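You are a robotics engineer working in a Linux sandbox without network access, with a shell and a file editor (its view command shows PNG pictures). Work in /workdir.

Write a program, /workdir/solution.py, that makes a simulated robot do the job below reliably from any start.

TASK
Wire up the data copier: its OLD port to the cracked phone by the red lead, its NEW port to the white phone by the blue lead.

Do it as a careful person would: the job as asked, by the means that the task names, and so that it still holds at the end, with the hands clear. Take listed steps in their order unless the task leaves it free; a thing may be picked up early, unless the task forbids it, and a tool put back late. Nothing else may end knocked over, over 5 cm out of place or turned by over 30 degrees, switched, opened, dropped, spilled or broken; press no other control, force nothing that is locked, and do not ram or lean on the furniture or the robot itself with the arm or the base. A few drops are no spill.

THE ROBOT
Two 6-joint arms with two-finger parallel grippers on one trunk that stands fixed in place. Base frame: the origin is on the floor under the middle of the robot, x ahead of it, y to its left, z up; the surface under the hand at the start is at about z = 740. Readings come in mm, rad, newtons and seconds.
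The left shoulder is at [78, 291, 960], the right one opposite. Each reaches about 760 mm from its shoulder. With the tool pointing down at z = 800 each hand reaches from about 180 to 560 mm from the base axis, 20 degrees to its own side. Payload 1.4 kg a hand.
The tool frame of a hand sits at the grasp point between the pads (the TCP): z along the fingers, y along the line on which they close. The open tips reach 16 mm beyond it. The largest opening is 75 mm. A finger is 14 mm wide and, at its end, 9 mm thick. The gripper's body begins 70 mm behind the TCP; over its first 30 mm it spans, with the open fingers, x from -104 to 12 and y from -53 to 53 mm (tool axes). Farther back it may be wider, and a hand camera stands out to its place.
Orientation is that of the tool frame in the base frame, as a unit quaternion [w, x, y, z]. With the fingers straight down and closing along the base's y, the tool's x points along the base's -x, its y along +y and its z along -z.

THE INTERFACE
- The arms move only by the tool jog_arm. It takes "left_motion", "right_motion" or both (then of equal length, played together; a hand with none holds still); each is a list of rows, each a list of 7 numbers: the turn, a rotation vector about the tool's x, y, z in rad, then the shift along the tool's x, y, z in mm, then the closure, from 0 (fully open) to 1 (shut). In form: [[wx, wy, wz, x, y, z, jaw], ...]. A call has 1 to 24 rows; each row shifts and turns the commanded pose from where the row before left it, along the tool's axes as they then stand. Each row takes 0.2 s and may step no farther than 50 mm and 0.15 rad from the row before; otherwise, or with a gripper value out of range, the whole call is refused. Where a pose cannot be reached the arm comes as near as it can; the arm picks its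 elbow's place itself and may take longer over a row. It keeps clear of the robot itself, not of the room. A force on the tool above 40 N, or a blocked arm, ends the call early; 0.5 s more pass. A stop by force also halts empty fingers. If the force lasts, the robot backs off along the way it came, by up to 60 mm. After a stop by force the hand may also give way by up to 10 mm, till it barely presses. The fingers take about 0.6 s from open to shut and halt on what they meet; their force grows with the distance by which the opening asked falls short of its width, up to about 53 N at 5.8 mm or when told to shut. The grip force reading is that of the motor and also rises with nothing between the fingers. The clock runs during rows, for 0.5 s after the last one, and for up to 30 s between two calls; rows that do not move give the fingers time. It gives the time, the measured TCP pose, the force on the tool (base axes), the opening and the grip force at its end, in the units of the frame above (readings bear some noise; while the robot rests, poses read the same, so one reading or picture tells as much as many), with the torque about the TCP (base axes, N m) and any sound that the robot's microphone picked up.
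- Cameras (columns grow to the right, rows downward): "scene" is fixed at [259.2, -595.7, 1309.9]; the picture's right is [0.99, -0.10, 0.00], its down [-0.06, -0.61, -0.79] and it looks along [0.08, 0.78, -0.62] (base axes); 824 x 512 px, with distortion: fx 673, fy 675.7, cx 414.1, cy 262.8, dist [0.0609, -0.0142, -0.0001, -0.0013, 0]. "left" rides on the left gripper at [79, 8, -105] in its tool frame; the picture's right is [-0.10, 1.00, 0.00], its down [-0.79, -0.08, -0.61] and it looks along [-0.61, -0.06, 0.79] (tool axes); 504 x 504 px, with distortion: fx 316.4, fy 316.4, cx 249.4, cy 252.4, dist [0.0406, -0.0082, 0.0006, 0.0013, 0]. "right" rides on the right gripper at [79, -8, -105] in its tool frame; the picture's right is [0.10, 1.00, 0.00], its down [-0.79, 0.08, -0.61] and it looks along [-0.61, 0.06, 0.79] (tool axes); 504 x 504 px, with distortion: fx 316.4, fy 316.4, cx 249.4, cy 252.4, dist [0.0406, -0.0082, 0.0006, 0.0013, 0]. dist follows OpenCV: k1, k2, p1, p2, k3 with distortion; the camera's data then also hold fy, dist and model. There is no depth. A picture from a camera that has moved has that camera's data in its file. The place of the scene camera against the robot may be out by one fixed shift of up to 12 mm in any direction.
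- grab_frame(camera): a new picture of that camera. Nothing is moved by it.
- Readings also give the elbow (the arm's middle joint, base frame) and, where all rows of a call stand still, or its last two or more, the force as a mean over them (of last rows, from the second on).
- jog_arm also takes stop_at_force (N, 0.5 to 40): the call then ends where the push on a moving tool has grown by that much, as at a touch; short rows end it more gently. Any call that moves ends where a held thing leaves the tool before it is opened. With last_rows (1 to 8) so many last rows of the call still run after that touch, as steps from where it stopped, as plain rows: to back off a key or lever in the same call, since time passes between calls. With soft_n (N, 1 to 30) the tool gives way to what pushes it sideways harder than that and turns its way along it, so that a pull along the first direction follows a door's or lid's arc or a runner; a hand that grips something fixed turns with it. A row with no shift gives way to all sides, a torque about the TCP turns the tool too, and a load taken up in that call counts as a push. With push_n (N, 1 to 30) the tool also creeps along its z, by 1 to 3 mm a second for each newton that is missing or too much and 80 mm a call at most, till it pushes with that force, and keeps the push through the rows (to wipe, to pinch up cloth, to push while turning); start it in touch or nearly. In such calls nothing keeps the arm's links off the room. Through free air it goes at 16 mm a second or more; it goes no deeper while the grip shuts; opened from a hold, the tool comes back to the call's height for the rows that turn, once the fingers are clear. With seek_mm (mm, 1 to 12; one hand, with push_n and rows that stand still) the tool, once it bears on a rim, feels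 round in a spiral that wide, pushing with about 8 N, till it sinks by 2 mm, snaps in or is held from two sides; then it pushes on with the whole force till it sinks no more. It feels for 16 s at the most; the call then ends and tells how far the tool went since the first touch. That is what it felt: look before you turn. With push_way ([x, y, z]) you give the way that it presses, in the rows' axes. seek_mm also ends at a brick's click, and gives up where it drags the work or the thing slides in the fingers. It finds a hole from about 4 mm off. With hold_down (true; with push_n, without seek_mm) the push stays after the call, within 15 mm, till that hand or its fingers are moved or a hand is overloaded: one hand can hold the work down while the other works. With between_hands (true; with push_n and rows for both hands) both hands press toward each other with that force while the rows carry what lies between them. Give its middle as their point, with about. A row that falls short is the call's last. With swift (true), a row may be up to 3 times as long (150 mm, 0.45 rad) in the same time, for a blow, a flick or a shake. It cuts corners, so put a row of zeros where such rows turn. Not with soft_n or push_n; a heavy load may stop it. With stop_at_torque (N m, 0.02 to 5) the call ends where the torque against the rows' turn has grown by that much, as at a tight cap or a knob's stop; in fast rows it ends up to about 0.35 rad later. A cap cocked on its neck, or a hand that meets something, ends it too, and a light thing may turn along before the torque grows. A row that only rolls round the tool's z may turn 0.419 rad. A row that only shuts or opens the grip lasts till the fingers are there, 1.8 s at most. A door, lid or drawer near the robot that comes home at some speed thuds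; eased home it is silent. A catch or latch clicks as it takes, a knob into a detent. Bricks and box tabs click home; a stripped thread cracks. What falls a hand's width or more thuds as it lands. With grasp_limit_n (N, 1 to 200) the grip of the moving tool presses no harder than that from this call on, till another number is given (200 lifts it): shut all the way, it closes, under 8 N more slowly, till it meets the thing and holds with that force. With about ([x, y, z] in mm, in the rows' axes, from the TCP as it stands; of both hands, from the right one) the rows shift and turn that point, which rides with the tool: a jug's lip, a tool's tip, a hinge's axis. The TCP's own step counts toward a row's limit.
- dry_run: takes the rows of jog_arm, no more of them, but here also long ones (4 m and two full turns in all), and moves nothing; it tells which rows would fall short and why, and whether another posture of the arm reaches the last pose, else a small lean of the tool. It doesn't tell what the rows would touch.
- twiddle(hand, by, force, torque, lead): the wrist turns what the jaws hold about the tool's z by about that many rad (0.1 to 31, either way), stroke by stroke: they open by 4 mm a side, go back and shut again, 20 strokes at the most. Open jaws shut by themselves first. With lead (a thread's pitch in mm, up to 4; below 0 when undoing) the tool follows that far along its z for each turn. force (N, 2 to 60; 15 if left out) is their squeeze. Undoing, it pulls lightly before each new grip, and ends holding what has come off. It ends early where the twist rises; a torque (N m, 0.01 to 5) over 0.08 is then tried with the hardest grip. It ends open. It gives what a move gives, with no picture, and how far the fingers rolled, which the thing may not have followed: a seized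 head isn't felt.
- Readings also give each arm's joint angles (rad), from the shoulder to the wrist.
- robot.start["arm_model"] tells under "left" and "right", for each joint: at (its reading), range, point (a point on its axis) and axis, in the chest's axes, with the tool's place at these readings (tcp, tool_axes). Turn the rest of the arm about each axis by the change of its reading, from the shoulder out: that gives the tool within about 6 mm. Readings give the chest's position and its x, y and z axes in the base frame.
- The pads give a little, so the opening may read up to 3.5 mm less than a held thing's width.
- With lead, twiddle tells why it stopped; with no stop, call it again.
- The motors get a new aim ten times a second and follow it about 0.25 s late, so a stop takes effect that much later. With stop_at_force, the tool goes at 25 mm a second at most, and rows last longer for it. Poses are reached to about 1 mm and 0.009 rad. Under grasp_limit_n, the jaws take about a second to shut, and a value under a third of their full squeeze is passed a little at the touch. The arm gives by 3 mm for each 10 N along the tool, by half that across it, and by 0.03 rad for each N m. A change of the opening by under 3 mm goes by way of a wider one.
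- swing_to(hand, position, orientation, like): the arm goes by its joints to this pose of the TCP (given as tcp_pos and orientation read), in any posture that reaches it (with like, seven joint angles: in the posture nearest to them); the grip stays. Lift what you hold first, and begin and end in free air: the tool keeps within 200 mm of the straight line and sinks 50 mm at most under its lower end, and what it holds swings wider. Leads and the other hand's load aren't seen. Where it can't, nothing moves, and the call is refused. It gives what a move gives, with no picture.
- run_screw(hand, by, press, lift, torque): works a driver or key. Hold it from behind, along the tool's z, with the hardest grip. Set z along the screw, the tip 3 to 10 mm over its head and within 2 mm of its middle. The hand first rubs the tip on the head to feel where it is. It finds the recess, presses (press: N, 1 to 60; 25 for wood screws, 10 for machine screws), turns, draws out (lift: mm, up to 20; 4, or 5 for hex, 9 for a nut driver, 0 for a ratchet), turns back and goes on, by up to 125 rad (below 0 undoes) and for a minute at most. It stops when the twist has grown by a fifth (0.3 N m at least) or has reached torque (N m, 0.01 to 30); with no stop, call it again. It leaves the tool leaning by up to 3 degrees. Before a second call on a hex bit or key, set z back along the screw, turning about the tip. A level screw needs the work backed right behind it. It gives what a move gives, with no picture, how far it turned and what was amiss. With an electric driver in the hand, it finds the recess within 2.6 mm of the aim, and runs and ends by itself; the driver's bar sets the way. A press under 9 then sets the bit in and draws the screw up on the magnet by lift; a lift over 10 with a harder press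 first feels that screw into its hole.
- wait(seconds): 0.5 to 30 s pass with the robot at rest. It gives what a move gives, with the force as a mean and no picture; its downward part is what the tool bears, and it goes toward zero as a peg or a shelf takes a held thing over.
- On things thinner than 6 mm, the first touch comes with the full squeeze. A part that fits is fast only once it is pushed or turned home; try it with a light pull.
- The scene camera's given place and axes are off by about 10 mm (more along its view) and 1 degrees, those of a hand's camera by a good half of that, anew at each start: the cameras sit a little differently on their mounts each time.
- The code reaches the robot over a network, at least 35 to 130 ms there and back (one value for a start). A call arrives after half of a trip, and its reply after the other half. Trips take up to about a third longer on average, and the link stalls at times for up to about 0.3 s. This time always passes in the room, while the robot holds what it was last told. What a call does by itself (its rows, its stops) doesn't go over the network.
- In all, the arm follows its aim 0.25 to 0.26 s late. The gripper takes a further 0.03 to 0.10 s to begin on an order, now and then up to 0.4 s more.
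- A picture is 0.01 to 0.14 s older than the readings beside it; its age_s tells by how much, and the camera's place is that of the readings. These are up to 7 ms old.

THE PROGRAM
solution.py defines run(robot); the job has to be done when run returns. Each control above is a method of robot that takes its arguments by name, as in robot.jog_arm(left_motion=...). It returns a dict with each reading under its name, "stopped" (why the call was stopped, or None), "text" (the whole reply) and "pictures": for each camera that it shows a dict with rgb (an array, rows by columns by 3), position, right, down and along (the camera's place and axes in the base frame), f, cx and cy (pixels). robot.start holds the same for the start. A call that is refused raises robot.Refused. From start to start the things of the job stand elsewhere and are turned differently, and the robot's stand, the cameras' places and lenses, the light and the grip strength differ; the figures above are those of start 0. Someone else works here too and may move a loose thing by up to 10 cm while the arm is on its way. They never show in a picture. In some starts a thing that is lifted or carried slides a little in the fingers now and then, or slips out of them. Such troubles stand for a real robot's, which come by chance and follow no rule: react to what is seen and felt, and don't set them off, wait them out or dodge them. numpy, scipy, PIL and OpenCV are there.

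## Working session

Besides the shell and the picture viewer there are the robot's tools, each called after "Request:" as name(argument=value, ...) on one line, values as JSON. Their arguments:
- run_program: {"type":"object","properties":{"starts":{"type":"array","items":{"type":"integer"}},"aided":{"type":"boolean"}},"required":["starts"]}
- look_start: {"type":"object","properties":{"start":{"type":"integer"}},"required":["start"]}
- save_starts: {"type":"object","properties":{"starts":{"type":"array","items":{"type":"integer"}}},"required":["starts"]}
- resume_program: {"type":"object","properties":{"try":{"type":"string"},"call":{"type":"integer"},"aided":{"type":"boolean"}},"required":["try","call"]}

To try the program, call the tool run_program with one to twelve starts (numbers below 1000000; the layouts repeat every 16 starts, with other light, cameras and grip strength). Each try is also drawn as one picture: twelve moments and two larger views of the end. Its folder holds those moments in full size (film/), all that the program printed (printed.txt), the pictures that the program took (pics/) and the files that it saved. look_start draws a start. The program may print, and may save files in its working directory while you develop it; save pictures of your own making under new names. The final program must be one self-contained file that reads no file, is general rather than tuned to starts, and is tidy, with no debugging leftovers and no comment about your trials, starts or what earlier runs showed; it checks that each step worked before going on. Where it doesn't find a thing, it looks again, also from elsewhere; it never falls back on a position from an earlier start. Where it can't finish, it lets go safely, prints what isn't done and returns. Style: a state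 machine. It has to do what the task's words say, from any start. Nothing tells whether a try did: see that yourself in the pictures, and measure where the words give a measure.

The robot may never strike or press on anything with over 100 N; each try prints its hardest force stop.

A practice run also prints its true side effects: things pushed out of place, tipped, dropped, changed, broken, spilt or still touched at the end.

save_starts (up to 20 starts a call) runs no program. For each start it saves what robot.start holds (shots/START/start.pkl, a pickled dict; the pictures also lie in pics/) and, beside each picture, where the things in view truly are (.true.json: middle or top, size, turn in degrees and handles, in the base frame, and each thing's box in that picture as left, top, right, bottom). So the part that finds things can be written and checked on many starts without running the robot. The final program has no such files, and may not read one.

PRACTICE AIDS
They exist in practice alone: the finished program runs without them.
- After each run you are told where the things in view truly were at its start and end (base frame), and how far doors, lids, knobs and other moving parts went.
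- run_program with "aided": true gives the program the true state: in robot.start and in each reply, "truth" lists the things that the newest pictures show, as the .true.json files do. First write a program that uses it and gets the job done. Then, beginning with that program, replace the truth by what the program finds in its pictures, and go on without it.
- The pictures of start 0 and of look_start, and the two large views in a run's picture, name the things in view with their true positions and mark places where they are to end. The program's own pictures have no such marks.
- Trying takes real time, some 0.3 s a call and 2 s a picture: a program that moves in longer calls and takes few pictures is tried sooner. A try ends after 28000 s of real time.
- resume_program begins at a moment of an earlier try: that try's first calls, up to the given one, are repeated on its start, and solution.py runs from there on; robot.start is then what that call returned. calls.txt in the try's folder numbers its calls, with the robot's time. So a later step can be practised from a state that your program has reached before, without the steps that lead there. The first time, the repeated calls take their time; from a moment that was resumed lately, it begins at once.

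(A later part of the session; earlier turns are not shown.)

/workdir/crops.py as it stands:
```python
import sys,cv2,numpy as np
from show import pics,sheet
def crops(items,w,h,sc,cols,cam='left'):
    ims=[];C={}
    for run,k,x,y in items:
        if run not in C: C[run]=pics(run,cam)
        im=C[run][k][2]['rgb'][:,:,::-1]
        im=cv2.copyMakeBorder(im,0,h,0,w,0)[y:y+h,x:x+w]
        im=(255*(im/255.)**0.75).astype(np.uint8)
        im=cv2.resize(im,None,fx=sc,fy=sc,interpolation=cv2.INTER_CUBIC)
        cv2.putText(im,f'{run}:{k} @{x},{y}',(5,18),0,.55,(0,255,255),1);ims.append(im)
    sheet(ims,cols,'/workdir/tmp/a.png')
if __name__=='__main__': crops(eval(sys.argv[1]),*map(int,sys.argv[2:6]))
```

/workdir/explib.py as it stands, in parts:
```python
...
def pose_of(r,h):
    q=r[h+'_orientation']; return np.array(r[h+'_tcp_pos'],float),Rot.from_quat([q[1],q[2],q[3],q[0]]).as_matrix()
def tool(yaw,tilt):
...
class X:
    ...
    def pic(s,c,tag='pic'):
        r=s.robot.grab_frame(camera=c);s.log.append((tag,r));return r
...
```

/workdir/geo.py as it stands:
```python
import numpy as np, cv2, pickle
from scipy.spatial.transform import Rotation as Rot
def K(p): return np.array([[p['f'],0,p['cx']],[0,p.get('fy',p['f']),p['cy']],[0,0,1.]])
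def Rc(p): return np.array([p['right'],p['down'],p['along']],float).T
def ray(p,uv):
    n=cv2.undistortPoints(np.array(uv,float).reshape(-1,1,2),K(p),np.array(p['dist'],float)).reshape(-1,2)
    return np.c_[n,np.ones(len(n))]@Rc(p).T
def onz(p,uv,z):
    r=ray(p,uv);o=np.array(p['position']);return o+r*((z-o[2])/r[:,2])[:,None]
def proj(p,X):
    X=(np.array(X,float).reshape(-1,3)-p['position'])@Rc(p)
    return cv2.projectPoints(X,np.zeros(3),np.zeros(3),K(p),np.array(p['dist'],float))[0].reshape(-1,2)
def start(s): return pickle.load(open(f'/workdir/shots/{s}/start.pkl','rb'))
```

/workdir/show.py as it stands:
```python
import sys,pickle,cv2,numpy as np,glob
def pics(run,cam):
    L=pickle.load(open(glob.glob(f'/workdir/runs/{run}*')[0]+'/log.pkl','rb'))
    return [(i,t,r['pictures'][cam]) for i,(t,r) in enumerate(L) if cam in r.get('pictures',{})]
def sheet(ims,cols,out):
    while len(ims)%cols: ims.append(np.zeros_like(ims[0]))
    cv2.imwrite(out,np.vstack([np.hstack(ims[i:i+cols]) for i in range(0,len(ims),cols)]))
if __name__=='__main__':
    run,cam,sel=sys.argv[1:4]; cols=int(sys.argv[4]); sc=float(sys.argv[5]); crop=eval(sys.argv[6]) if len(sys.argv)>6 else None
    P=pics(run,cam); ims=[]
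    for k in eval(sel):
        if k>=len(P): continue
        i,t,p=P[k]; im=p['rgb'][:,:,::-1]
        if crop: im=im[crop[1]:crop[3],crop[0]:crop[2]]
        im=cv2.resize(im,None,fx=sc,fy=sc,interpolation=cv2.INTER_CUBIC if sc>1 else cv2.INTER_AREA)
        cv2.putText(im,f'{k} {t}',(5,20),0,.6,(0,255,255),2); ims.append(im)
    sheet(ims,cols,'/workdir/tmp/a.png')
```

View /workdir/tmp/a.png

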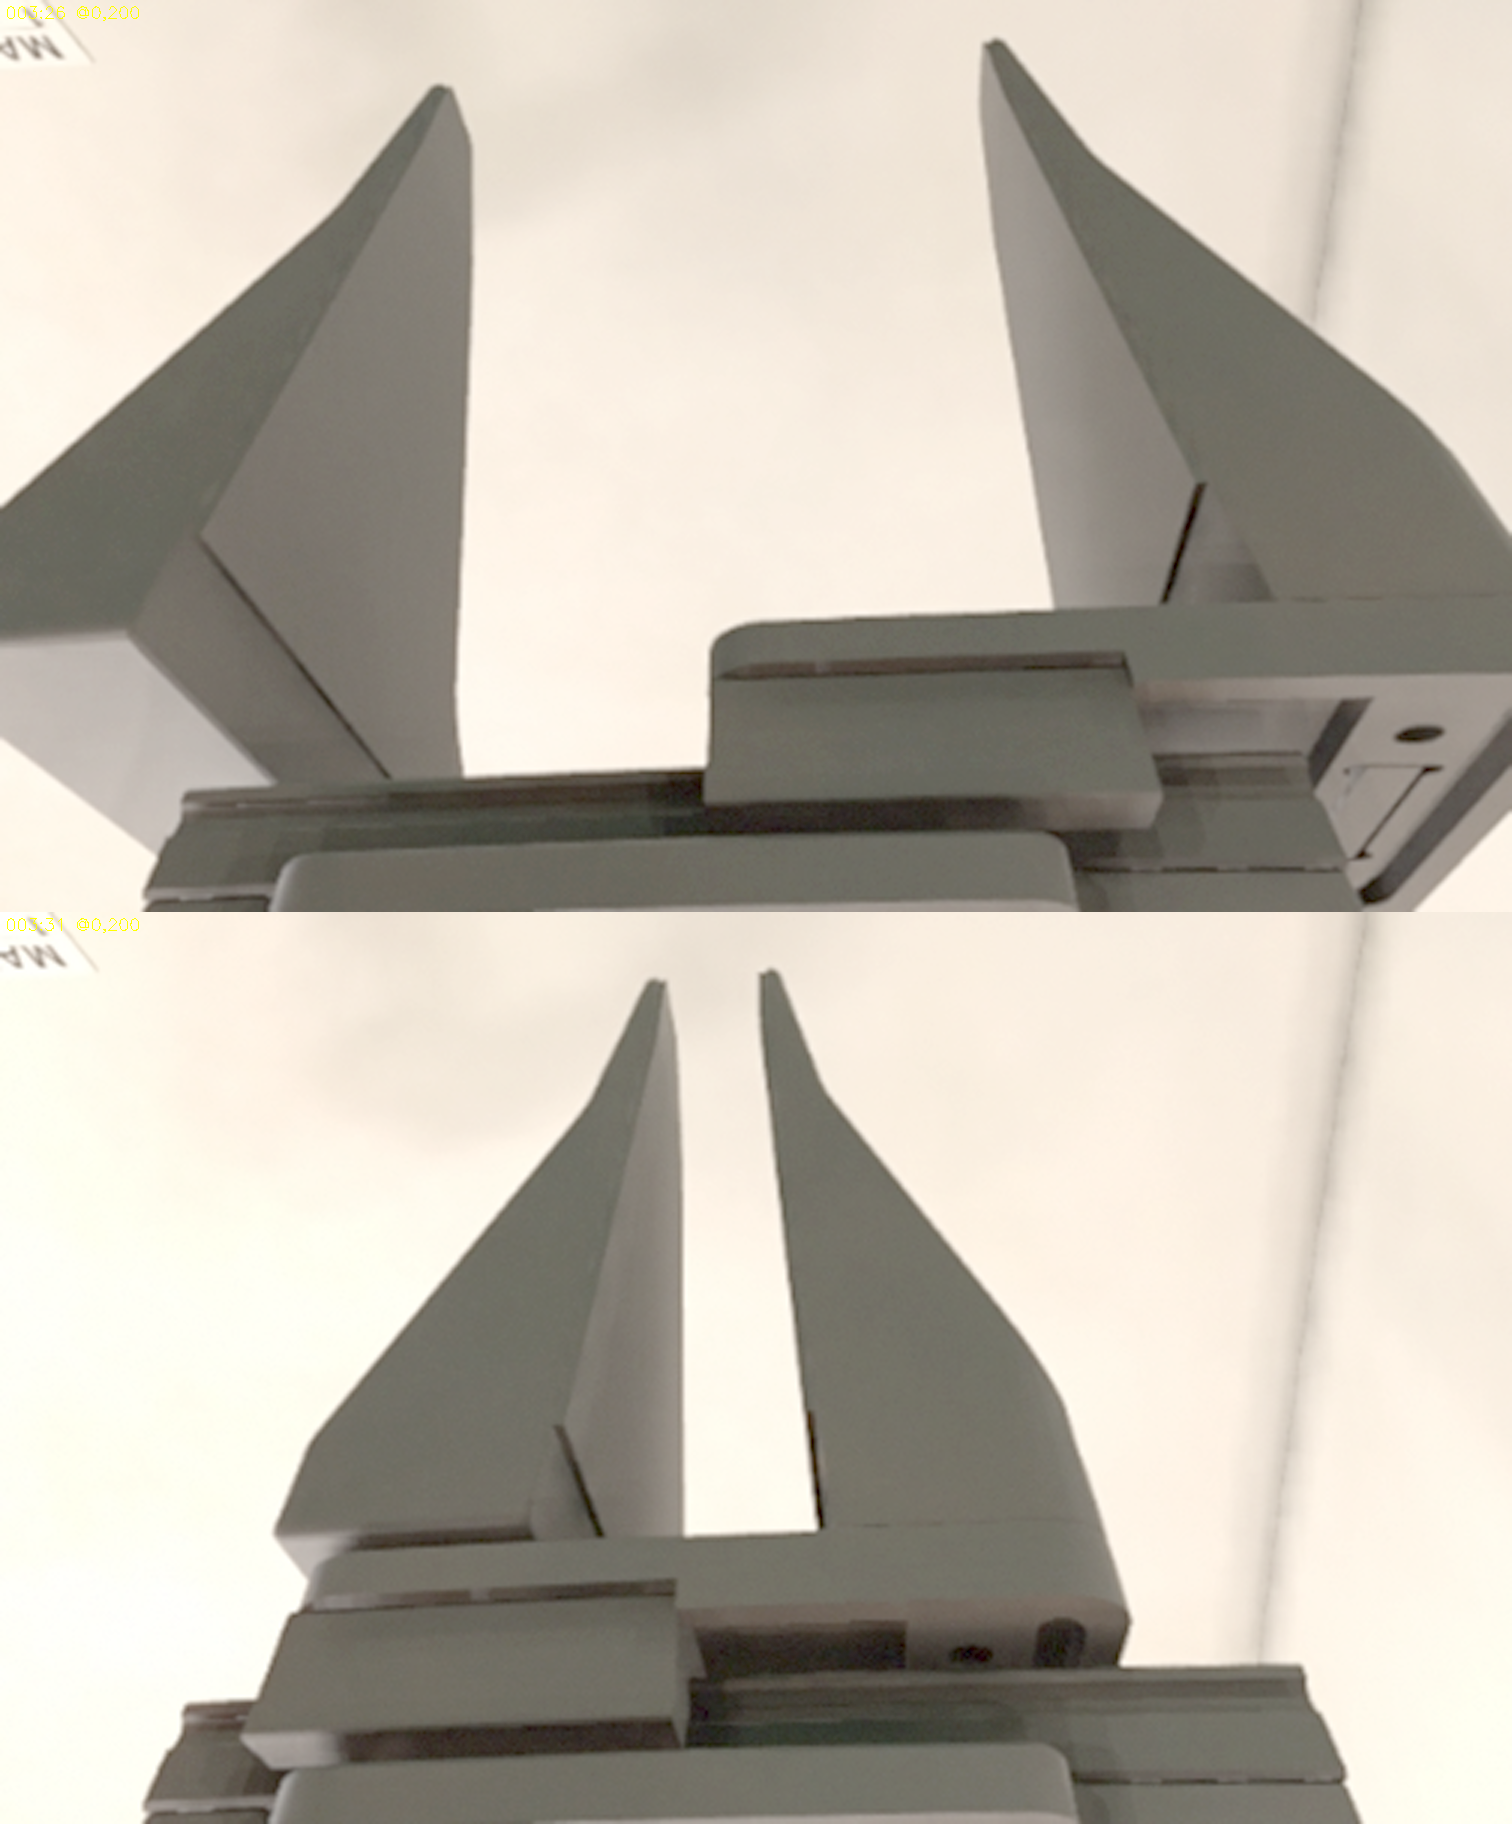

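```bash
cd /workdir
cat > vis.py <<'E'
import numpy as np, cv2
from scipy.spatial import ConvexHull
from scipy.spatial.transform import Rotation as Rot

TABLE_Z = 740.0

def rotation(vector):
    return cv2.Rodrigues(np.asarray(vector, float))[0]

def rotvec(matrix):
    return Rot.from_matrix(matrix).as_rotvec()

def frame(position=(0, 0, 0), axes=np.eye(3)):
    pose = np.eye(4)
    pose[:3, :3], pose[:3, 3] = axes, position
    return pose

def inverse(pose):
    return frame(-pose[:3, :3].T @ pose[:3, 3], pose[:3, :3].T)

def apply(pose, points):
    return np.asarray(points, float) @ pose[:3, :3].T + pose[:3, 3]

def nudge(pose, step):
    """The pose shifted by step[:3] and turned by step[3:], both in its own axes."""
    return pose @ frame(step[:3], rotation(step[3:]))

def offset(pose, other):
    """The step that nudges pose into other."""
    between = inverse(pose) @ other
    return np.r_[between[:3, 3], rotvec(between[:3, :3])]

def level(x, y, z, yaw):
    return frame((x, y, z), rotation((0, 0, yaw)))

def yaw_of(pose):
    return float(np.arctan2(pose[1, 0], pose[0, 0]))

TABLE, UNKNOWN, METAL, BLACK, SCREEN, WHITE, RED, BLUE, FINGER, IGNORE = range(10)

def contrast_table():
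    """For each pair of finishes, the mix of R, G and B that is higher on the first."""
    mix = np.zeros((10, 10, 3))
    def rule(firsts, seconds, weights):
        for a in firsts:
            for b in seconds:
                mix[a, b], mix[b, a] = weights, np.negative(weights)
    grey = (1 / 3, 1 / 3, 1 / 3)
    rule([WHITE, METAL], [BLACK, FINGER], grey)
    rule([WHITE], [SCREEN], grey)
    rule([UNKNOWN], [FINGER], grey)
    rule([TABLE], [METAL, WHITE, SCREEN], (-0.8, 1.3, -0.5))
    rule([TABLE], [BLACK, FINGER], (-0.5, 1.2, -0.2))
    rule([RED], [TABLE, UNKNOWN, METAL, BLACK, SCREEN, WHITE, FINGER, BLUE], (0.6, -0.4, -0.2))
    rule([BLUE], [TABLE, UNKNOWN, METAL, BLACK, SCREEN, WHITE, FINGER], (-0.4, -0.35, 0.75))
    return mix

CONTRAST = contrast_table()

def box(xs, ys, zs, corner=0.0, bevel=0.0, upright=2):
    """Vertices of a box, its edges along one axis rounded by corner, the others by bevel."""
    spans = np.sort(np.array([xs, ys, zs], float), axis=1)
    a, b = [axis for axis in range(3) if axis != upright]
    arc = np.linspace(0, np.pi / 2, 4 if corner > 3 else 3 if corner else 1)
    levels = [(bevel, 0), (0.29 * bevel, 0.29 * bevel), (0, bevel)] if bevel else [(0, 0)]
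    points = []
    for inset, drop in levels:
        for height in (spans[upright, 0] + drop, spans[upright, 1] - drop):
            for i, j in ((0, 0), (0, 1), (1, 0), (1, 1)):
                for angle in arc:
                    point = np.full(3, height)
                    point[a] = spans[a, i] + (1 - 2 * i) * (corner - (corner - inset) * np.cos(angle))
                    point[b] = spans[b, j] + (1 - 2 * j) * (corner - (corner - inset) * np.sin(angle))
                    points.append(point)
    return np.array(points)

class Solid:
    def __init__(self, vertices, finish, weight=1.0):
        self.vertices, self.finish, self.weight = np.asarray(vertices, float), finish, weight
        self.planes = np.unique(ConvexHull(self.vertices).equations.round(5), axis=0)

class Picture:
    def __init__(self, shot):
        lens = np.array([[shot['f'], 0, shot['cx']], [0, shot.get('fy', shot['f']), shot['cy']], [0, 0, 1.]])
        self.focal, self.centre = lens[[0, 1], [0, 1]], lens[:2, 2]
        self.size = np.array(shot['rgb'].shape[1::-1])
        maps = cv2.initUndistortRectifyMap(lens, np.asarray(shot.get('dist', [0] * 5), float), None, lens, tuple(self.size), cv2.CV_32FC1)
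        self.rgb = cv2.remap(np.asarray(shot['rgb'], np.float32), *maps, cv2.INTER_CUBIC, borderMode=cv2.BORDER_REPLICATE)
        self.rgb = cv2.GaussianBlur(self.rgb, (0, 0), 0.6)
        self.told = frame(shot['position'], Rot.from_matrix(np.array([shot['right'], shot['down'], shot['along']], float).T).as_matrix())
        red, green, blue = cv2.split(self.rgb)
        self.masks = {RED: (red > 1.65 * green + 8) & (red > 1.65 * blue + 8), BLUE: (blue > 1.5 * red + 8) & (blue > 1.22 * green + 6)}
    def project(self, points):
        return points[:, :2] / points[:, 2:] * self.focal + self.centre
    def rays(self, pixels):
        pixels = np.asarray(pixels, float).reshape(-1, 2)
        return np.c_[(pixels - self.centre) / self.focal, np.ones(len(pixels))]
    def sample(self, pixels):
        pixels = pixels.astype(np.float32)
        return cv2.remap(self.rgb, pixels[..., 0], pixels[..., 1], cv2.INTER_LINEAR, borderMode=cv2.BORDER_REPLICATE)

def cast(picture, camera, things, pixels):
    """What each pixel shows: the index of the thing and of its solid, its finish and its depth."""
    rays = picture.rays(pixels)
    sink = -(rays @ camera[2, :3])
    depth = np.where(sink > 0.02, (camera[2, 3] - TABLE_Z + 0.3) / np.maximum(sink, 0.02), 1e5)
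    finish = np.where(depth < 1e5, TABLE, UNKNOWN)
    owner = np.full((len(rays), 2), -1)
    for t, (solids, pose) in enumerate(things):
        to_thing = inverse(pose) @ camera
        to_camera, ways = inverse(to_thing), rays @ to_thing[:3, :3].T
        for s, solid in enumerate(solids):
            corners = apply(to_camera, solid.vertices)
            near = np.arange(len(rays))
            if corners[:, 2].max() < 1: continue
            if corners[:, 2].min() > 1:
                outline = picture.project(corners)
                near = np.flatnonzero(((pixels >= outline.min(0)) & (pixels <= outline.max(0))).all(1))
            slope = ways[near] @ solid.planes[:, :3].T
            reach = -(solid.planes[:, :3] @ to_thing[:3, 3] + solid.planes[:, 3]) / np.where(slope == 0, 1e-9, slope)
            enter, leave = np.where(slope < 0, reach, 0).max(1), np.where(slope >= 0, reach, 1e6).min(1)
            hit = (enter <= leave) & (enter < depth[near])
            depth[near[hit]], finish[near[hit]], owner[near[hit]] = enter[hit], solid.finish, (t, s)
    return owner, finish, depth

def outline_points(picture, camera, things, wanted, spacing=3.0):
    """Points on the visible outlines of the wanted things, with the contrast that each should show."""
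    found = []
    for t in wanted:
        solids, pose = things[t]
        to_camera = inverse(camera) @ pose
        for s, solid in enumerate(solids):
            corners = apply(to_camera, solid.vertices)
            if not solid.weight or corners[:, 2].min() < 15:
                continue
            flat = picture.project(corners)
            ring = cv2.convexHull(flat.astype(np.float32), returnPoints=False).ravel()
            after = np.roll(ring, -1)
            sides = flat[after] - flat[ring]
            lengths = np.maximum(np.linalg.norm(sides, axis=1), 1e-6)
            ends = np.cumsum(lengths)
            marks = np.arange(spacing / 2, min(ends[-1], 4000), spacing)
            k = np.searchsorted(ends, marks)
            share = 1 - (ends[k] - marks) / lengths[k]
            z0, z1 = corners[ring[k], 2], corners[after[k], 2]
            share = (share * z0 / (share * z0 + (1 - share) * z1))[:, None]
            local = solid.vertices[ring[k]] * (1 - share) + solid.vertices[after[k]] * share
            normal = np.c_[sides[k, 1], -sides[k, 0]] / lengths[k, None]
            found.append(np.c_[local, picture.project(apply(to_camera, local)), normal, np.tile([t, s, solid.weight], (len(k), 1)), ring[k], after[k], share])
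    found = np.vstack(found) if found else np.zeros((0, 13))
    found = found[((found[:, 3:5] > 4) & (found[:, 3:5] < picture.size - 5)).all(1)]
    pixel, normal, n = found[:, 3:5], found[:, 5:7], len(found)
    along = normal[:, ::-1] * (1, -1)
    probes = [pixel - 0.3 * normal, pixel + 0.3 * normal, pixel + 0.3 * normal + 1.5 * along, pixel + 0.3 * normal - 1.5 * along, pixel + 3 * normal, pixel - 3 * normal]
    owner, finish, depth = cast(picture, camera, things, np.vstack(probes))
    owner, finish, depth = owner.reshape(6, n, 2), finish.reshape(6, n), depth.reshape(6, n)
    finish[(finish == TABLE) & (depth > depth[0] + 260)] = UNKNOWN
    mix = CONTRAST[finish[0], finish[1]]
    keep = (owner[0] == found[:, 7:9]).all(1) & mix.any(1) & (finish[2] == finish[1]) & (finish[3] == finish[1])
    keep &= ~((owner[1:, :, 0] != owner[0, :, 0]) & (owner[1:, :, 0] >= 0) & (depth[1:] < depth[0] - 3)).any(0)
    for colour, mask in picture.masks.items():
        stray = cv2.dilate(mask.astype(np.uint8), np.ones((5, 5), np.uint8))[pixel[:, 1].round().astype(int), pixel[:, 0].round().astype(int)] > 0
        keep &= ~stray | (finish == colour).any(0)
    found = found[keep]
    return dict(local=found[:, :3], pixel=found[:, 3:5], normal=found[:, 5:7], thing=found[:, 7].astype(int), solid=found[:, 8].astype(int), weight=found[:, 9], mix=mix[keep], bary=found[:, 10:13])

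def find_edges(picture, points, reach):
    """For each outline point, how far along its normal the edge lies, and how sure that is."""
    steps = np.arange(-reach - 1, reach + 1.01, 0.5)
    normal = points['normal']
    line = points['pixel'][:, None] + steps[None, :, None] * normal[:, None]
    along = (normal[:, ::-1] * (1, -1))[:, None]
    colours = (picture.sample(line) + picture.sample(line + along) + picture.sample(line - along)) / 3
    profile = np.einsum('nkc,nc->nk', colours, points['mix'])
    fall, steps = profile[:, :-2] - profile[:, 2:], steps[1:-1]
    peak = (fall[:, 1:-1] >= fall[:, :-2]) & (fall[:, 1:-1] > fall[:, 2:])
    score = np.where(peak, np.clip(fall[:, 1:-1], 0, 25), 0) * np.exp(-(steps[1:-1] / reach) ** 2)
    k, n = score.argmax(1) + 1, np.arange(len(fall))
    before, top, after = fall[n, k - 1], fall[n, k], fall[n, k + 1]
    shift = steps[k] + 0.25 * (before - after) / np.minimum(before - 2 * top + after, -1e-6)
    sure = np.where(score.max(1) > 0, np.clip((top - 2.0) / 6.0, 0, 1), 0)
    return np.where(sure > 0, shift, 0), sure

def edge_slopes(picture, points_in_camera, normal):
    """How the edge's place along its normal changes as the point moves in the camera's axes."""
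    x, y, z = points_in_camera.T
    n = normal * picture.focal
    return np.c_[n[:, 0] / z, n[:, 1] / z, -(n[:, 0] * x + n[:, 1] * y) / z ** 2]

def best_shift(picture, points, reach):
    """The shift in the picture at which the outline fits best."""
    smooth = cv2.GaussianBlur(picture.rgb, (0, 0), 1.2)
    gx, gy = cv2.Sobel(smooth, -1, 1, 0, scale=0.125), cv2.Sobel(smooth, -1, 0, 1, scale=0.125)
    r = int(reach)
    gx, gy = [cv2.copyMakeBorder(g, r, r, r, r, cv2.BORDER_CONSTANT) for g in (gx, gy)]
    total = np.zeros((2 * r + 1, 2 * r + 1), np.float32)
    for (u, v), (nx, ny), mix in zip(points['pixel'].round().astype(int), points['normal'].astype(np.float32), points['mix'].astype(np.float32)):
        window = np.s_[v:v + 2 * r + 1, u:u + 2 * r + 1]
        dx, dy = gx[window] @ mix, gy[window] @ mix
        total += np.clip(-(dx * nx + dy * ny) - np.abs(dx * ny - dy * nx), 0, 5)
    v, u = np.unravel_index(total.argmax(), total.shape)
    return np.array([u - r, v - r]), total.max() / (5 * max(len(points['pixel']), 1))
E
cat > shapes.py <<'E'
from vis import *
G0=dict(cW=65,cD=88,cH=58,cb=1.5, fw=63.5,fz0=1.5,fz1=56.5, cy=32.5,cz=36, rw=24,rz0=19,rz1=53.5,rt=1.4, pw=6.6,ph=2.9,prw=7.4,prh=3.6,
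 lw=26,lx0=4,lx1=28,ly=32.5,
 plx0=-2,plx1=152,plw=48,plh=4, bx0=8,bx1=142,bw=31, hW=38,hL=152,hz0=22,hz1=34,hr=9,hb=1.5, sx0=3,sx1=149,sw=35, hz=28,qw=5.2,qh=2,qrw=6.3,qrh=3,
 kx0=55,kx1=95,ky0=40,ky1=46,kh=36, tx0=62,tx1=88,ty=68,th=2.5,
 aL=36,aW=8.5,aH=4.5,ar=1.5,aS=12,asw=6,ash=2.25,aR=12,ar0=3.4,ar1=2.8,
 uL=34,uW=6.5,uH=4,ur=1.5,uS=8,usw=4.2,ush=1.3,uR=12,ur0=3.2,ur1=2.6,
 gx=7,gz=16,gt0=2.8,gb0=-5,gz1=-5,gt1=7,gb1=-28,gz2=-42,gt2=24,gb2=-75,gz3=-58,gt3=25,gb3=-104,gx3=7)
def cone(x0,r0,x1,r1):
    a=np.arange(10)*np.pi/5
    return np.vstack([np.c_[np.full(10,x),r*np.cos(a),r*np.sin(a)] for x,r in((x0,r0),(x1,r1))])
def build(name,g,width=75):
    globals().update(g); S=[]
    pm=lambda c,h:(c-h,c+h)
    if name=='copier':
        S.append((box((0,cD),pm(0,cW),(0,cH),cb,cb),BLACK,1))
        S.append((box((-.05,0),pm(0,fw),(fz0,fz1)),WHITE,1))
        for s,c in((1,RED),(-1,BLUE)):
            S.append((box((-.1,0),pm(s*cy,rw),(rz0,rz1),2.8,upright=0),c,1))
            S.append((box((-.15,0),pm(s*cy,rw-rt),(rz0+rt,rz1-rt),1.5,upright=0),WHITE,1))
            S.append((box((-.2,0),pm(s*cy,pw),pm(cz,ph)),BLACK,1))
            S.append((box((lx0,lx1),pm(s*ly,lw),(cH,cH+.1),2.5),c,1))
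    if name in('cracked','white'):
        S.append((box((plx0,plx1),pm(0,plw),(0,plh)),METAL,1))
        S.append((box((bx0,bx1),pm(0,bw),(plh,hz0)),BLACK,1))
        S.append((box((0,hL),pm(0,hW),(hz0,hz1),hr,hb),WHITE if name=='white' else BLACK,1))
        S.append((box((sx0,sx1),pm(0,sw),(hz1,hz1+.1)),SCREEN,1))
        if name=='cracked': S.append((box((-.1,0),pm(0,qrw),pm(hz,qrh)),WHITE,1))
        S.append((box((-.2,0),pm(0,qw if name=='cracked' else qw2),pm(hz,qh if name=='cracked' else qh2)),BLACK,1))
        for s in(1,-1):
            S.append((box((kx0,kx1),(s*ky0,s*ky1),(plh,kh)),BLACK,1))
            S.append((box((tx0,tx1),(s*plw,s*ty),(0,th)),METAL,1))
    if name[:4] in('wide','smal'):
        c=RED if 'red' in name else BLUE; k='a' if name[0]=='w' else 'u'; v=lambda n:g[k+n]
        S.append((box((-v('L'),0),pm(0,v('W')),pm(0,v('H')),v('r'),v('r'),upright=0),c,1))
        S.append((box((0,v('S')),pm(0,v('sw')),pm(0,v('sh'))),METAL,1))
        S.append((cone(-v('L'),v('r0'),-v('L')-v('R'),v('r1')),c,1))
    if name=='hand':
        st=[(gz,gx,gb0,gt0),(gz1,gx,gb1,gt1),(gz2,gx,gb2,gt2),(gz3,gx3,gb3,gt3)]
        for s in(1,-1):
            for i in range(3):
                S.append((np.array([(x,s*(width/2+y),z) for z,xf,xb,t in st[i:i+2] for x in(xf,xb) for y in(0,t)]),FINGER,1 if i<2 else 0))
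        S.append((box((-104,12),(-65,65),(-110,-55)),IGNORE,0))
    return S
G0.update(qw2=5.6,qh2=2.4)
def solids(name,g,width=75): return [Solid(*s) for s in build(name,g,width)]
def draw(pic,pts,sc=2,shift=None,sure=None):
    im=cv2.resize(np.clip(255*(np.clip(pic.rgb,0,255)/255)**.8,0,255)[:,:,::-1].astype(np.uint8),None,fx=sc,fy=sc,interpolation=cv2.INTER_CUBIC)
    for i,p in enumerate(pts['pixel']):
        c=(0,255,255) if shift is None or(sure[i]>.3 and abs(shift[i])<.7) else (255,0,255)
        cv2.circle(im,tuple((((p+.5)*sc-.5)*16).round().astype(int)),12,c,-1,cv2.LINE_AA,4)
    return im
E
cat > cal0.py <<'E'
from shapes import *; from show import pics,sheet
import pickle
from scipy.optimize import least_squares
# rough hand-picked start: camera of 002:2 from true plug centres and copier corners
P=pics('002','left'); pic=Picture(P[2][2])
und=lambda p,uv:cv2.undistortPoints(np.array(uv,float).reshape(-1,1,2),np.array([[p['f'],0,p['cx']],[0,p['fy'],p['cy']],[0,0,1]]),p['dist']).reshape(-1,2)*p['f']+[p['cx'],p['cy']]
W=np.array([[395,28,744.5],[362,-83,744.5],[539,83,744]]);uvW=und(P[2][2],[(282,48),(149.5,137),(463,131)])
uvC=und(P[2][2],[(158.5,202.5),(293.5,197.5),(301,239),(296,304.5),(169.5,307.5),(260.5,223.5),(186,226)])
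def res(x):
    cam=nudge(pic.told,x[:6]);w,d,h,cy,cz=x[9:14];C=level(x[6],x[7],740,x[8])
    L=[(0,-w,0),(0,w,0),(0,w,h),(d,w,h),(d,-w,h),(0,cy,cz),(0,-cy,cz)]
    return np.r_[(pic.project(apply(inverse(cam),np.vstack([W,apply(C,L)])))-np.vstack([uvW,uvC])).ravel(),x[:3]/30]
r=least_squares(res,[0]*6+[450,-83,-.78,65,88,58,32,36]);np.set_printoptions(precision=2,suppress=True,linewidth=200)
print(r.x[:3],np.degrees(r.x[3:6]),r.x[6:8],np.degrees(r.x[8]),r.x[9:],r.fun)
cam=nudge(pic.told,r.x[:6])
def onz(uv,z):
    ry=pic.rays(und(P[2][2],uv))@cam[:3,:3].T;return cam[:3,3]+ry*((z-cam[2,3])/ry[:,2])[:,None]
print(onz([(376,200.5),(483,195.5),(80,212)],744),onz([(447,212),(12,227)],768))
pickle.dump(r.x,open('tmp/x0.pkl','wb'))
E
python3 cal0.py
```

```text
[ 11.22 -11.     0.91] [ 3.15  1.06 -2.75] [446.05 -92.  ] -44.577543455061985 [64.13 89.37 57.65 32.32 36.  ] [-0.38 -0.2   0.34 -0.05  0.13  0.28 -0.12  0.3   0.43 -0.41 -0.16  0.02 -0.64 -0.37 -0.21  0.41  0.29 -0.18  0.31  0.24  0.37 -0.37  0.03]
[[ 547.42    3.5   744.  ]
 [ 612.94   69.97  744.  ]
 [ 351.13 -194.41  744.  ]] [[ 581.91   41.95  768.  ]
 [ 313.27 -226.84  768.  ]]
```

```bash
cd /workdir; cat > ba.py <<'E'
from shapes import *; from show import pics,sheet
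import pickle,sys,time
np.set_printoptions(precision=2,suppress=True,linewidth=200)
MOUNT=frame((79,8,-105),Rot.from_matrix(np.array([[-.1,1,0],[-.79,-.08,-.61],[-.61,-.06,.79]]).T).as_matrix())
def readings(run):
    import glob
    L=pickle.load(open(glob.glob(f'runs/{run}*')[0]+'/log.pkl','rb'));out=[];last=None
    for t,r in L:
        if 'left_tcp_pos' in r: last=r
        if 'left' in r.get('pictures',{}): out.append((t,last,r['pictures']['left']))
    return out
def toolpose(r,h='left'):
    q=r[h+'_orientation'];return frame(r[h+'_tcp_pos'],Rot.from_quat([*q[1:],q[0]]).as_matrix())
def camjac(pic,cam,things,pts):
    Xc=np.zeros((len(pts['local']),3))
    for t in set(pts['thing']):
        m=pts['thing']==t;Xc[m]=apply(inverse(cam)@things[t][1],pts['local'][m])
    s=edge_slopes(pic,Xc,pts['normal'])
    return Xc,s,np.c_[-s,-np.cross(Xc,s)]
def fitcam(pic,cam,mk,want,reaches=(10,6,4,3,2),shift=25):
    if shift:
        th=mk(cam);pts=outline_points(pic,cam,th,want,5);d,sc=best_shift(pic,pts,shift)
        cam=nudge(cam,np.r_[0,0,0,d[1]/pic.focal[1],-d[0]/pic.focal[0],0])
    c0=cam
    for reach in reaches:
        th=mk(cam);pts=outline_points(pic,cam,th,want);e,w=find_edges(pic,pts,reach)
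        _,_,J=camjac(pic,cam,th,pts);x=np.zeros(6);I=np.diag([1/6**2]*3+[1/.03**2]*3)
        for k in range(5):
            ww=w/(1+((e-J@x)/(reach*.3))**2)/(reach*.5)**2
            x=np.linalg.solve(J.T@(J*ww[:,None])+I,J.T@(ww*e)-I@offset(c0,cam))
        cam=nudge(cam,x)
    return cam,pts,e,w
if __name__=='__main__':
    g=dict(G0);rad=np.radians
    def plug(c,yaw,k):
        a=rad(yaw+90);d=(g[k+'L']-g[k+'S'])/2
        return level(c[0]+d*np.cos(a),c[1]+d*np.sin(a),740+g[k+'H'],a)
    poses={'copier':level(446,-92,740,rad(-44.6)),'cracked':level(582,42,740,rad(-45)),'white':level(313,-227,740,rad(-45)),
     'wide red':plug((395,28),-151,'a'),'small red':plug((539,83),-169,'u'),'wide blue':plug((362,-83),-176,'a'),'small blue':plug((211,-116),-158,'u')}
    S={n:solids(n,g) for n in poses};H=solids('hand',g)
    x0=pickle.load(open('tmp/x0.pkl','rb'))
    data=[];ims=[]
    for run,sel in(('002',range(1,21)),('003',[k for k in range(1,26) if k!=13])):
        R=readings(run)
        for k in sel:
            t,r,p=R[k];pic=Picture(p)
            mk=lambda cam:[(S[n],poses[n]) for n in poses]+[(H,cam@inverse(MOUNT))]
            cam,pts,e,w=fitcam(pic,nudge(pic.told,x0[:6]),mk,range(7),(14,10,8,6,4,3,2),30)
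            print(run,k,offset(pic.told,cam)*[1,1,1,57.3,57.3,57.3],len(e),round(np.mean((abs(e)<1)&(w>.3)),2))
            data.append(dict(run=run,k=k,cam=cam));ims.append(draw(pic,pts,1,e,w)[:400])
    pickle.dump((g,poses,data),open('tmp/ba0.pkl','wb'));sheet(ims[::4],4,'tmp/a.png')
E
time python3 ba.py
```

```text
002 1 [ 6.61 -0.61  7.65  2.81  1.77 -2.01] 455 0.57
002 2 [12.64 -8.06  1.96  3.79  0.91 -2.74] 1074 0.53
002 3 [ 12.11 -11.7   -0.55   3.88   0.56  -1.78] 1173 0.43
002 4 [ 15.17 -10.58  -1.47   4.15   0.19  -1.69] 920 0.42
002 5 [19.16 -8.8  -1.12  4.73 -0.67 -2.74] 854 0.41
002 6 [ 16.54 -10.49  -3.16   4.94  -0.51  -2.93] 822 0.38
002 7 [ 15.91 -14.52   3.58   3.43   1.22  -1.23] 932 0.36
002 8 [10.99 -8.2  -3.45  4.9  -1.11 -4.51] 834 0.42
002 9 [14.47 -7.89  0.65  5.65  1.28 -1.05] 822 0.41
002 10 [ 12.07 -13.01   0.92   4.51   1.4   -1.35] 1157 0.43
002 11 [15.85 -4.35 -6.86  4.69 -0.36 -6.01] 490 0.42
002 12 [ 13.03  -9.7  -13.99   1.64   0.31  -4.02] 380 0.36
002 13 [ 13.76  -7.81 -13.87   3.13   0.09  -4.66] 265 0.38
002 14 [14.33 -7.07 -9.97  2.67  1.83 -1.39] 284 0.38
002 15 [17.61 -4.14 -5.48  4.72 -0.53 -6.21] 540 0.42
002 16 [ 24.5  -13.58  -0.65   5.67  -1.19   0.05] 894 0.51
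002 17 [ 24.68 -12.44  -1.32   5.37  -1.24  -1.42] 483 0.35
002 18 [ 26.37 -18.08   9.86   4.59  -0.9   -0.21] 390 0.43
002 19 [ 15.56 -16.69   3.36   5.81  -0.24  -0.84] 407 0.36
002 20 [ 25.82 -13.74   1.23   5.67  -1.14  -0.1 ] 909 0.5
003 1 [11.82 -7.55 -0.62  3.89  0.37 -2.27] 892 0.49
003 2 [15.42 -7.46  9.51  5.24  3.48 -0.31] 965 0.56
003 3 [12.28 -9.29  1.19  4.12  0.66 -2.42] 1086 0.44
003 4 [ 2.18 -7.62 -8.71  3.17  0.41 -4.58] 1015 0.47
003 5 [ 14.4  -11.34  -2.49   4.09   0.1   -1.86] 1063 0.44
003 6 [17.77 -9.28  9.2   3.86  1.32  0.77] 998 0.46
003 7 [13.6  -3.81 -5.31  4.24 -0.01 -4.56] 580 0.51
003 8 [-1.86  1.46 -4.63  2.78  0.99 -4.49] 714 0.27
003 9 [  9.53  -7.52 -10.78   2.49   0.72  -3.96] 561 0.41
003 10 [20.04 -3.76 -3.84  3.77  0.49 -1.4 ] 436 0.43
003 11 [22.55 -9.82  1.69  5.96  0.07 -0.14] 815 0.46
003 12 [ 14.07 -12.39  -8.11   5.49  -1.18  -3.42] 949 0.5
003 14 [  9.6  -12.75   1.15   2.11   0.39  -3.26] 321 0.45
003 15 [17.47 -9.61 -3.42  3.27 -2.03 -3.33] 125 0.49
003 16 [ 8.53 -9.07 -0.66  3.25  0.35 -3.41] 352 0.4
003 17 [ 16.38 -11.67  -1.11   2.41   3.42  -2.57] 226 0.42
003 18 [11.88 -9.26 -2.18  1.99 -2.89 -4.55] 204 0.35
003 19 [  2.26 -16.5   -9.77  -0.37   1.65  -3.39] 442 0.38
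003 20 [15.18 -3.92 -1.93  3.71  2.08 -0.98] 212 0.43
003 21 [ 4.64 -7.82  7.42  1.11 -2.6  -4.97] 385 0.32
003 22 [13.19 -9.24  4.41  4.27 -0.02 -3.26] 559 0.49
003 23 [ 13.07 -16.56  -2.33   3.45   0.24  -1.73] 423 0.45
003 24 [11.86 -2.87  5.76  4.56  5.7  -1.72] 467 0.36
003 25 [  2.23 -18.52  -5.49   2.55  -0.92  -5.41] 404 0.44
real	0m24.753s
user	0m44.428s
sys	0m0.843s
```

View /workdir/tmp/a.png

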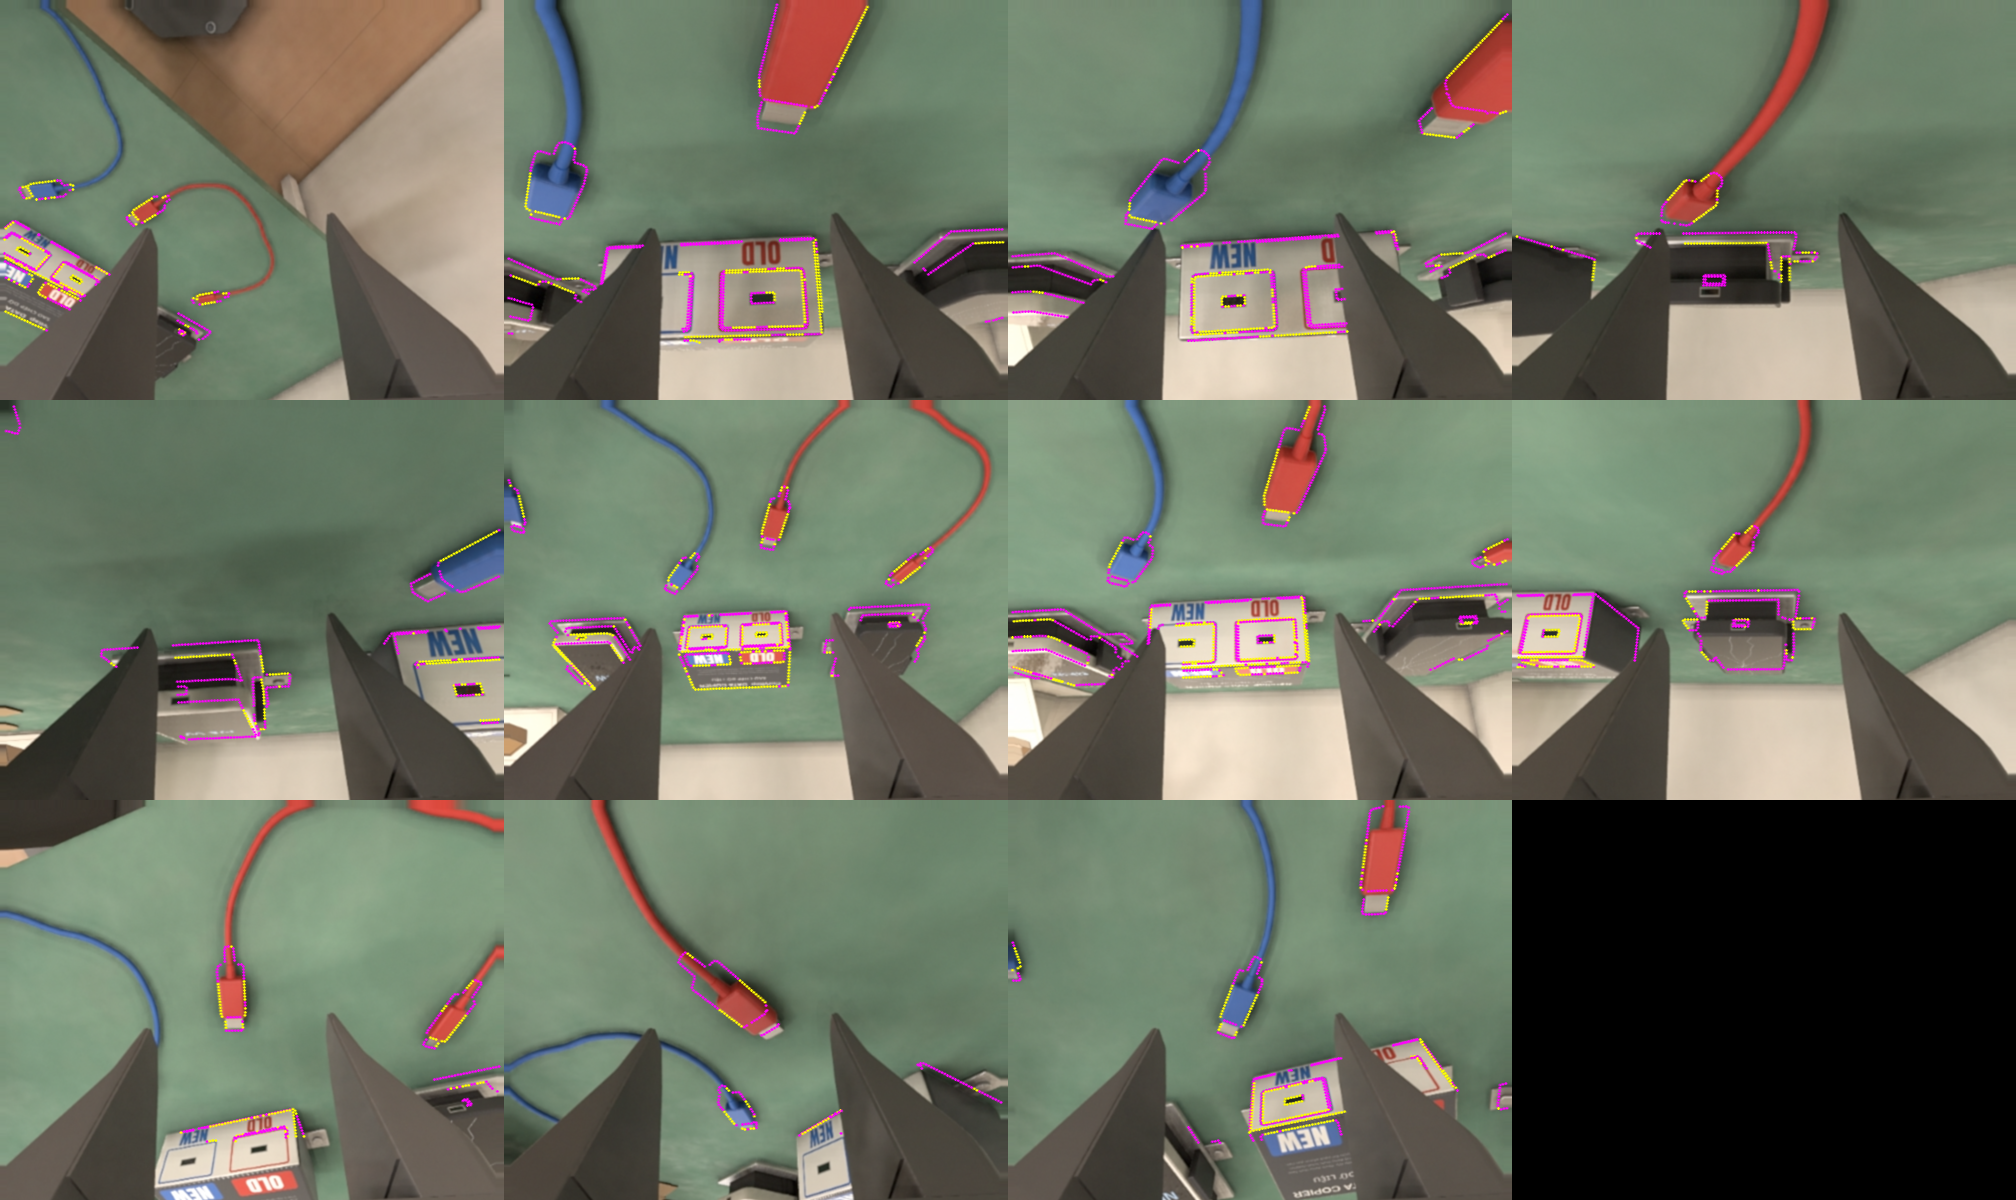

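```bash
cd /workdir; cat > t2.py <<'E'
from ba import *
from scipy.optimize import least_squares
g,poses,data=pickle.load(open('tmp/ba0.pkl','rb'));D={(d['run'],d['k']):d for d in data}
RR={r:readings(r) for r in('002','003')}
T={('003',7):(150,180,0,0),('003',8):(180,140,640,0),('003',10):(110,150,1280,0),('003',19):(185,240,1280,560),('002',12):(110,200,0,600),('002',13):(110,200,960,600)}
obs={('003',7):dict(pl=(75,76),pr=(537,67),bl=(163,106),br=(456,104),q=(288,162),trf=(625,246),trb=(617,307),tlf=(52,254),tlb=(65,313),krb=(528,259),krt=(530,372),kre=(526,453),klt=(125,372),kle=(163,456),sl=(115,208),sr=(478,203),el=(228,549),er=(490,549)),
('003',8):dict(pl=(686,204),pr=(1033,87),bl=(765,207),br=(990,139),q=(821,265),krb=(1155,224),krt=(1158,345),trf=(1258,181),sr=(968,268),sl=(712,331),el=(1022,494)),
('003',10):dict(pl=(1490,96),bl=(1559,149),br=(1835,211),q=(1728,269),tlf=(1323,208),tlb=(1313,258),klb=(1437,247),sl=(1543,277),sr=(1876,341),er=(1660,522)),
('003',19):dict(pl=(1356,658),bl=(1455,676),br=(1780,634),q=(1586,771),sl=(1398,838),sr=(1823,803),el=(1632,1024)),
('002',12):dict(pl=(80,715),pr=(684,708),br=(580,740),q=(355,886),trf=(790,824),trb=(780,868),krb=(668,848),krt=(672,1006),kre=(668,1045),sr=(612,940)),
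('002',13):dict(pl=(1018,772),pr=(1643,764),br=(1537,786),q=(1311,968),krb=(1630,843),krt=(1632,1008),trf=(1752,812))}
names='plx plw plh bx bw hz tx0 tx1 ty kx0 kx1 ky kh sx sw sh ex'.split();x0=[-2,48,4,8,31,34,62,88,68,55,95,46,40,3,35,40,149]
keys=list(obs);pc={k:Picture(RR[k[0]][k[1]][2]) for k in keys}
def res(x):
    plx,plw,plh,bx,bw,hz,tx0,tx1,ty,kx0,kx1,ky,kh,sx,sw,sh,ex=x[:17]
    M=dict(pl=(plx,-plw,plh),pr=(plx,plw,plh),bl=(bx,-bw,plh),br=(bx,bw,plh),q=(0,0,hz),trf=(tx0,ty,2),trb=(tx1,ty,2),tlf=(tx0,-ty,2),tlb=(tx1,-ty,2),krb=(kx0,ky,plh),krt=(kx0,ky,kh),kre=(kx1,ky,kh),klb=(kx0,-ky,plh),klt=(kx0,-ky,kh),kle=(kx1,-ky,kh),sl=(sx,-sw,sh),sr=(sx,sw,sh),el=(ex,-sw,sh),er=(ex,sw,sh))
    O=level(x[17],x[18],740,x[19]);out=[]
    for i,k in enumerate(keys):
        d=x[20+6*i:26+6*i];cam=nudge(pc[k].told,d);p=RR[k[0]][k[1]][2];a=T[k]
        uv=(np.array(list(obs[k].values()))-a[2:]+.5)/4-.5+a[:2]
        uv=cv2.undistortPoints(uv.reshape(-1,1,2),np.array([[p['f'],0,p['cx']],[0,p['fy'],p['cy']],[0,0,1]]),p['dist']).reshape(-1,2)*p['f']+[p['cx'],p['cy']]
        out+=[(pc[k].project(apply(inverse(cam)@O,[M[n] for n in obs[k]]))-uv).ravel(),(d-[12,-8,-3,.07,.01,-.06])/[5,5,5,.03,.03,.03]]
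    return np.concatenate(out)
r=least_squares(res,x0+[582,42,-.785]+[12,-8,-3,.07,.01,-.06]*len(keys),loss='soft_l1')
print(dict(zip(names,r.x.round(1).tolist())),r.x[17:20],np.sqrt(np.mean(r.fun**2)));print(r.x[20:].reshape(-1,6)*[1,1,1,57.3,57.3,57.3])
E
python3 t2.py
```

```text
{'plx': 4.7, 'plw': 44.1, 'plh': 6.9, 'bx': 14.9, 'bw': 29.0, 'hz': 34.6, 'tx0': 65.4, 'tx1': 89.2, 'ty': 66.6, 'kx0': 63.9, 'kx1': 99.7, 'ky': 43.5, 'kh': 36.6, 'sx': 5.3, 'sw': 33.0, 'sh': 40.5, 'ex': 141.3} [574.68  48.1   -0.78] 0.6524049068016018
[[11.73 -4.33 -0.13  4.36  0.07 -4.28]
 [ 6.02 -7.13 -5.49  0.89 -0.71 -6.48]
 [18.98 -3.65  6.17  4.39  0.84 -1.7 ]
 [10.28 -8.15 -3.14  2.46 -0.84 -4.7 ]
 [10.95 -5.93 -3.98  3.78  0.36 -4.41]
 [11.66 -5.74 -5.12  3.85  0.16 -4.41]]
```

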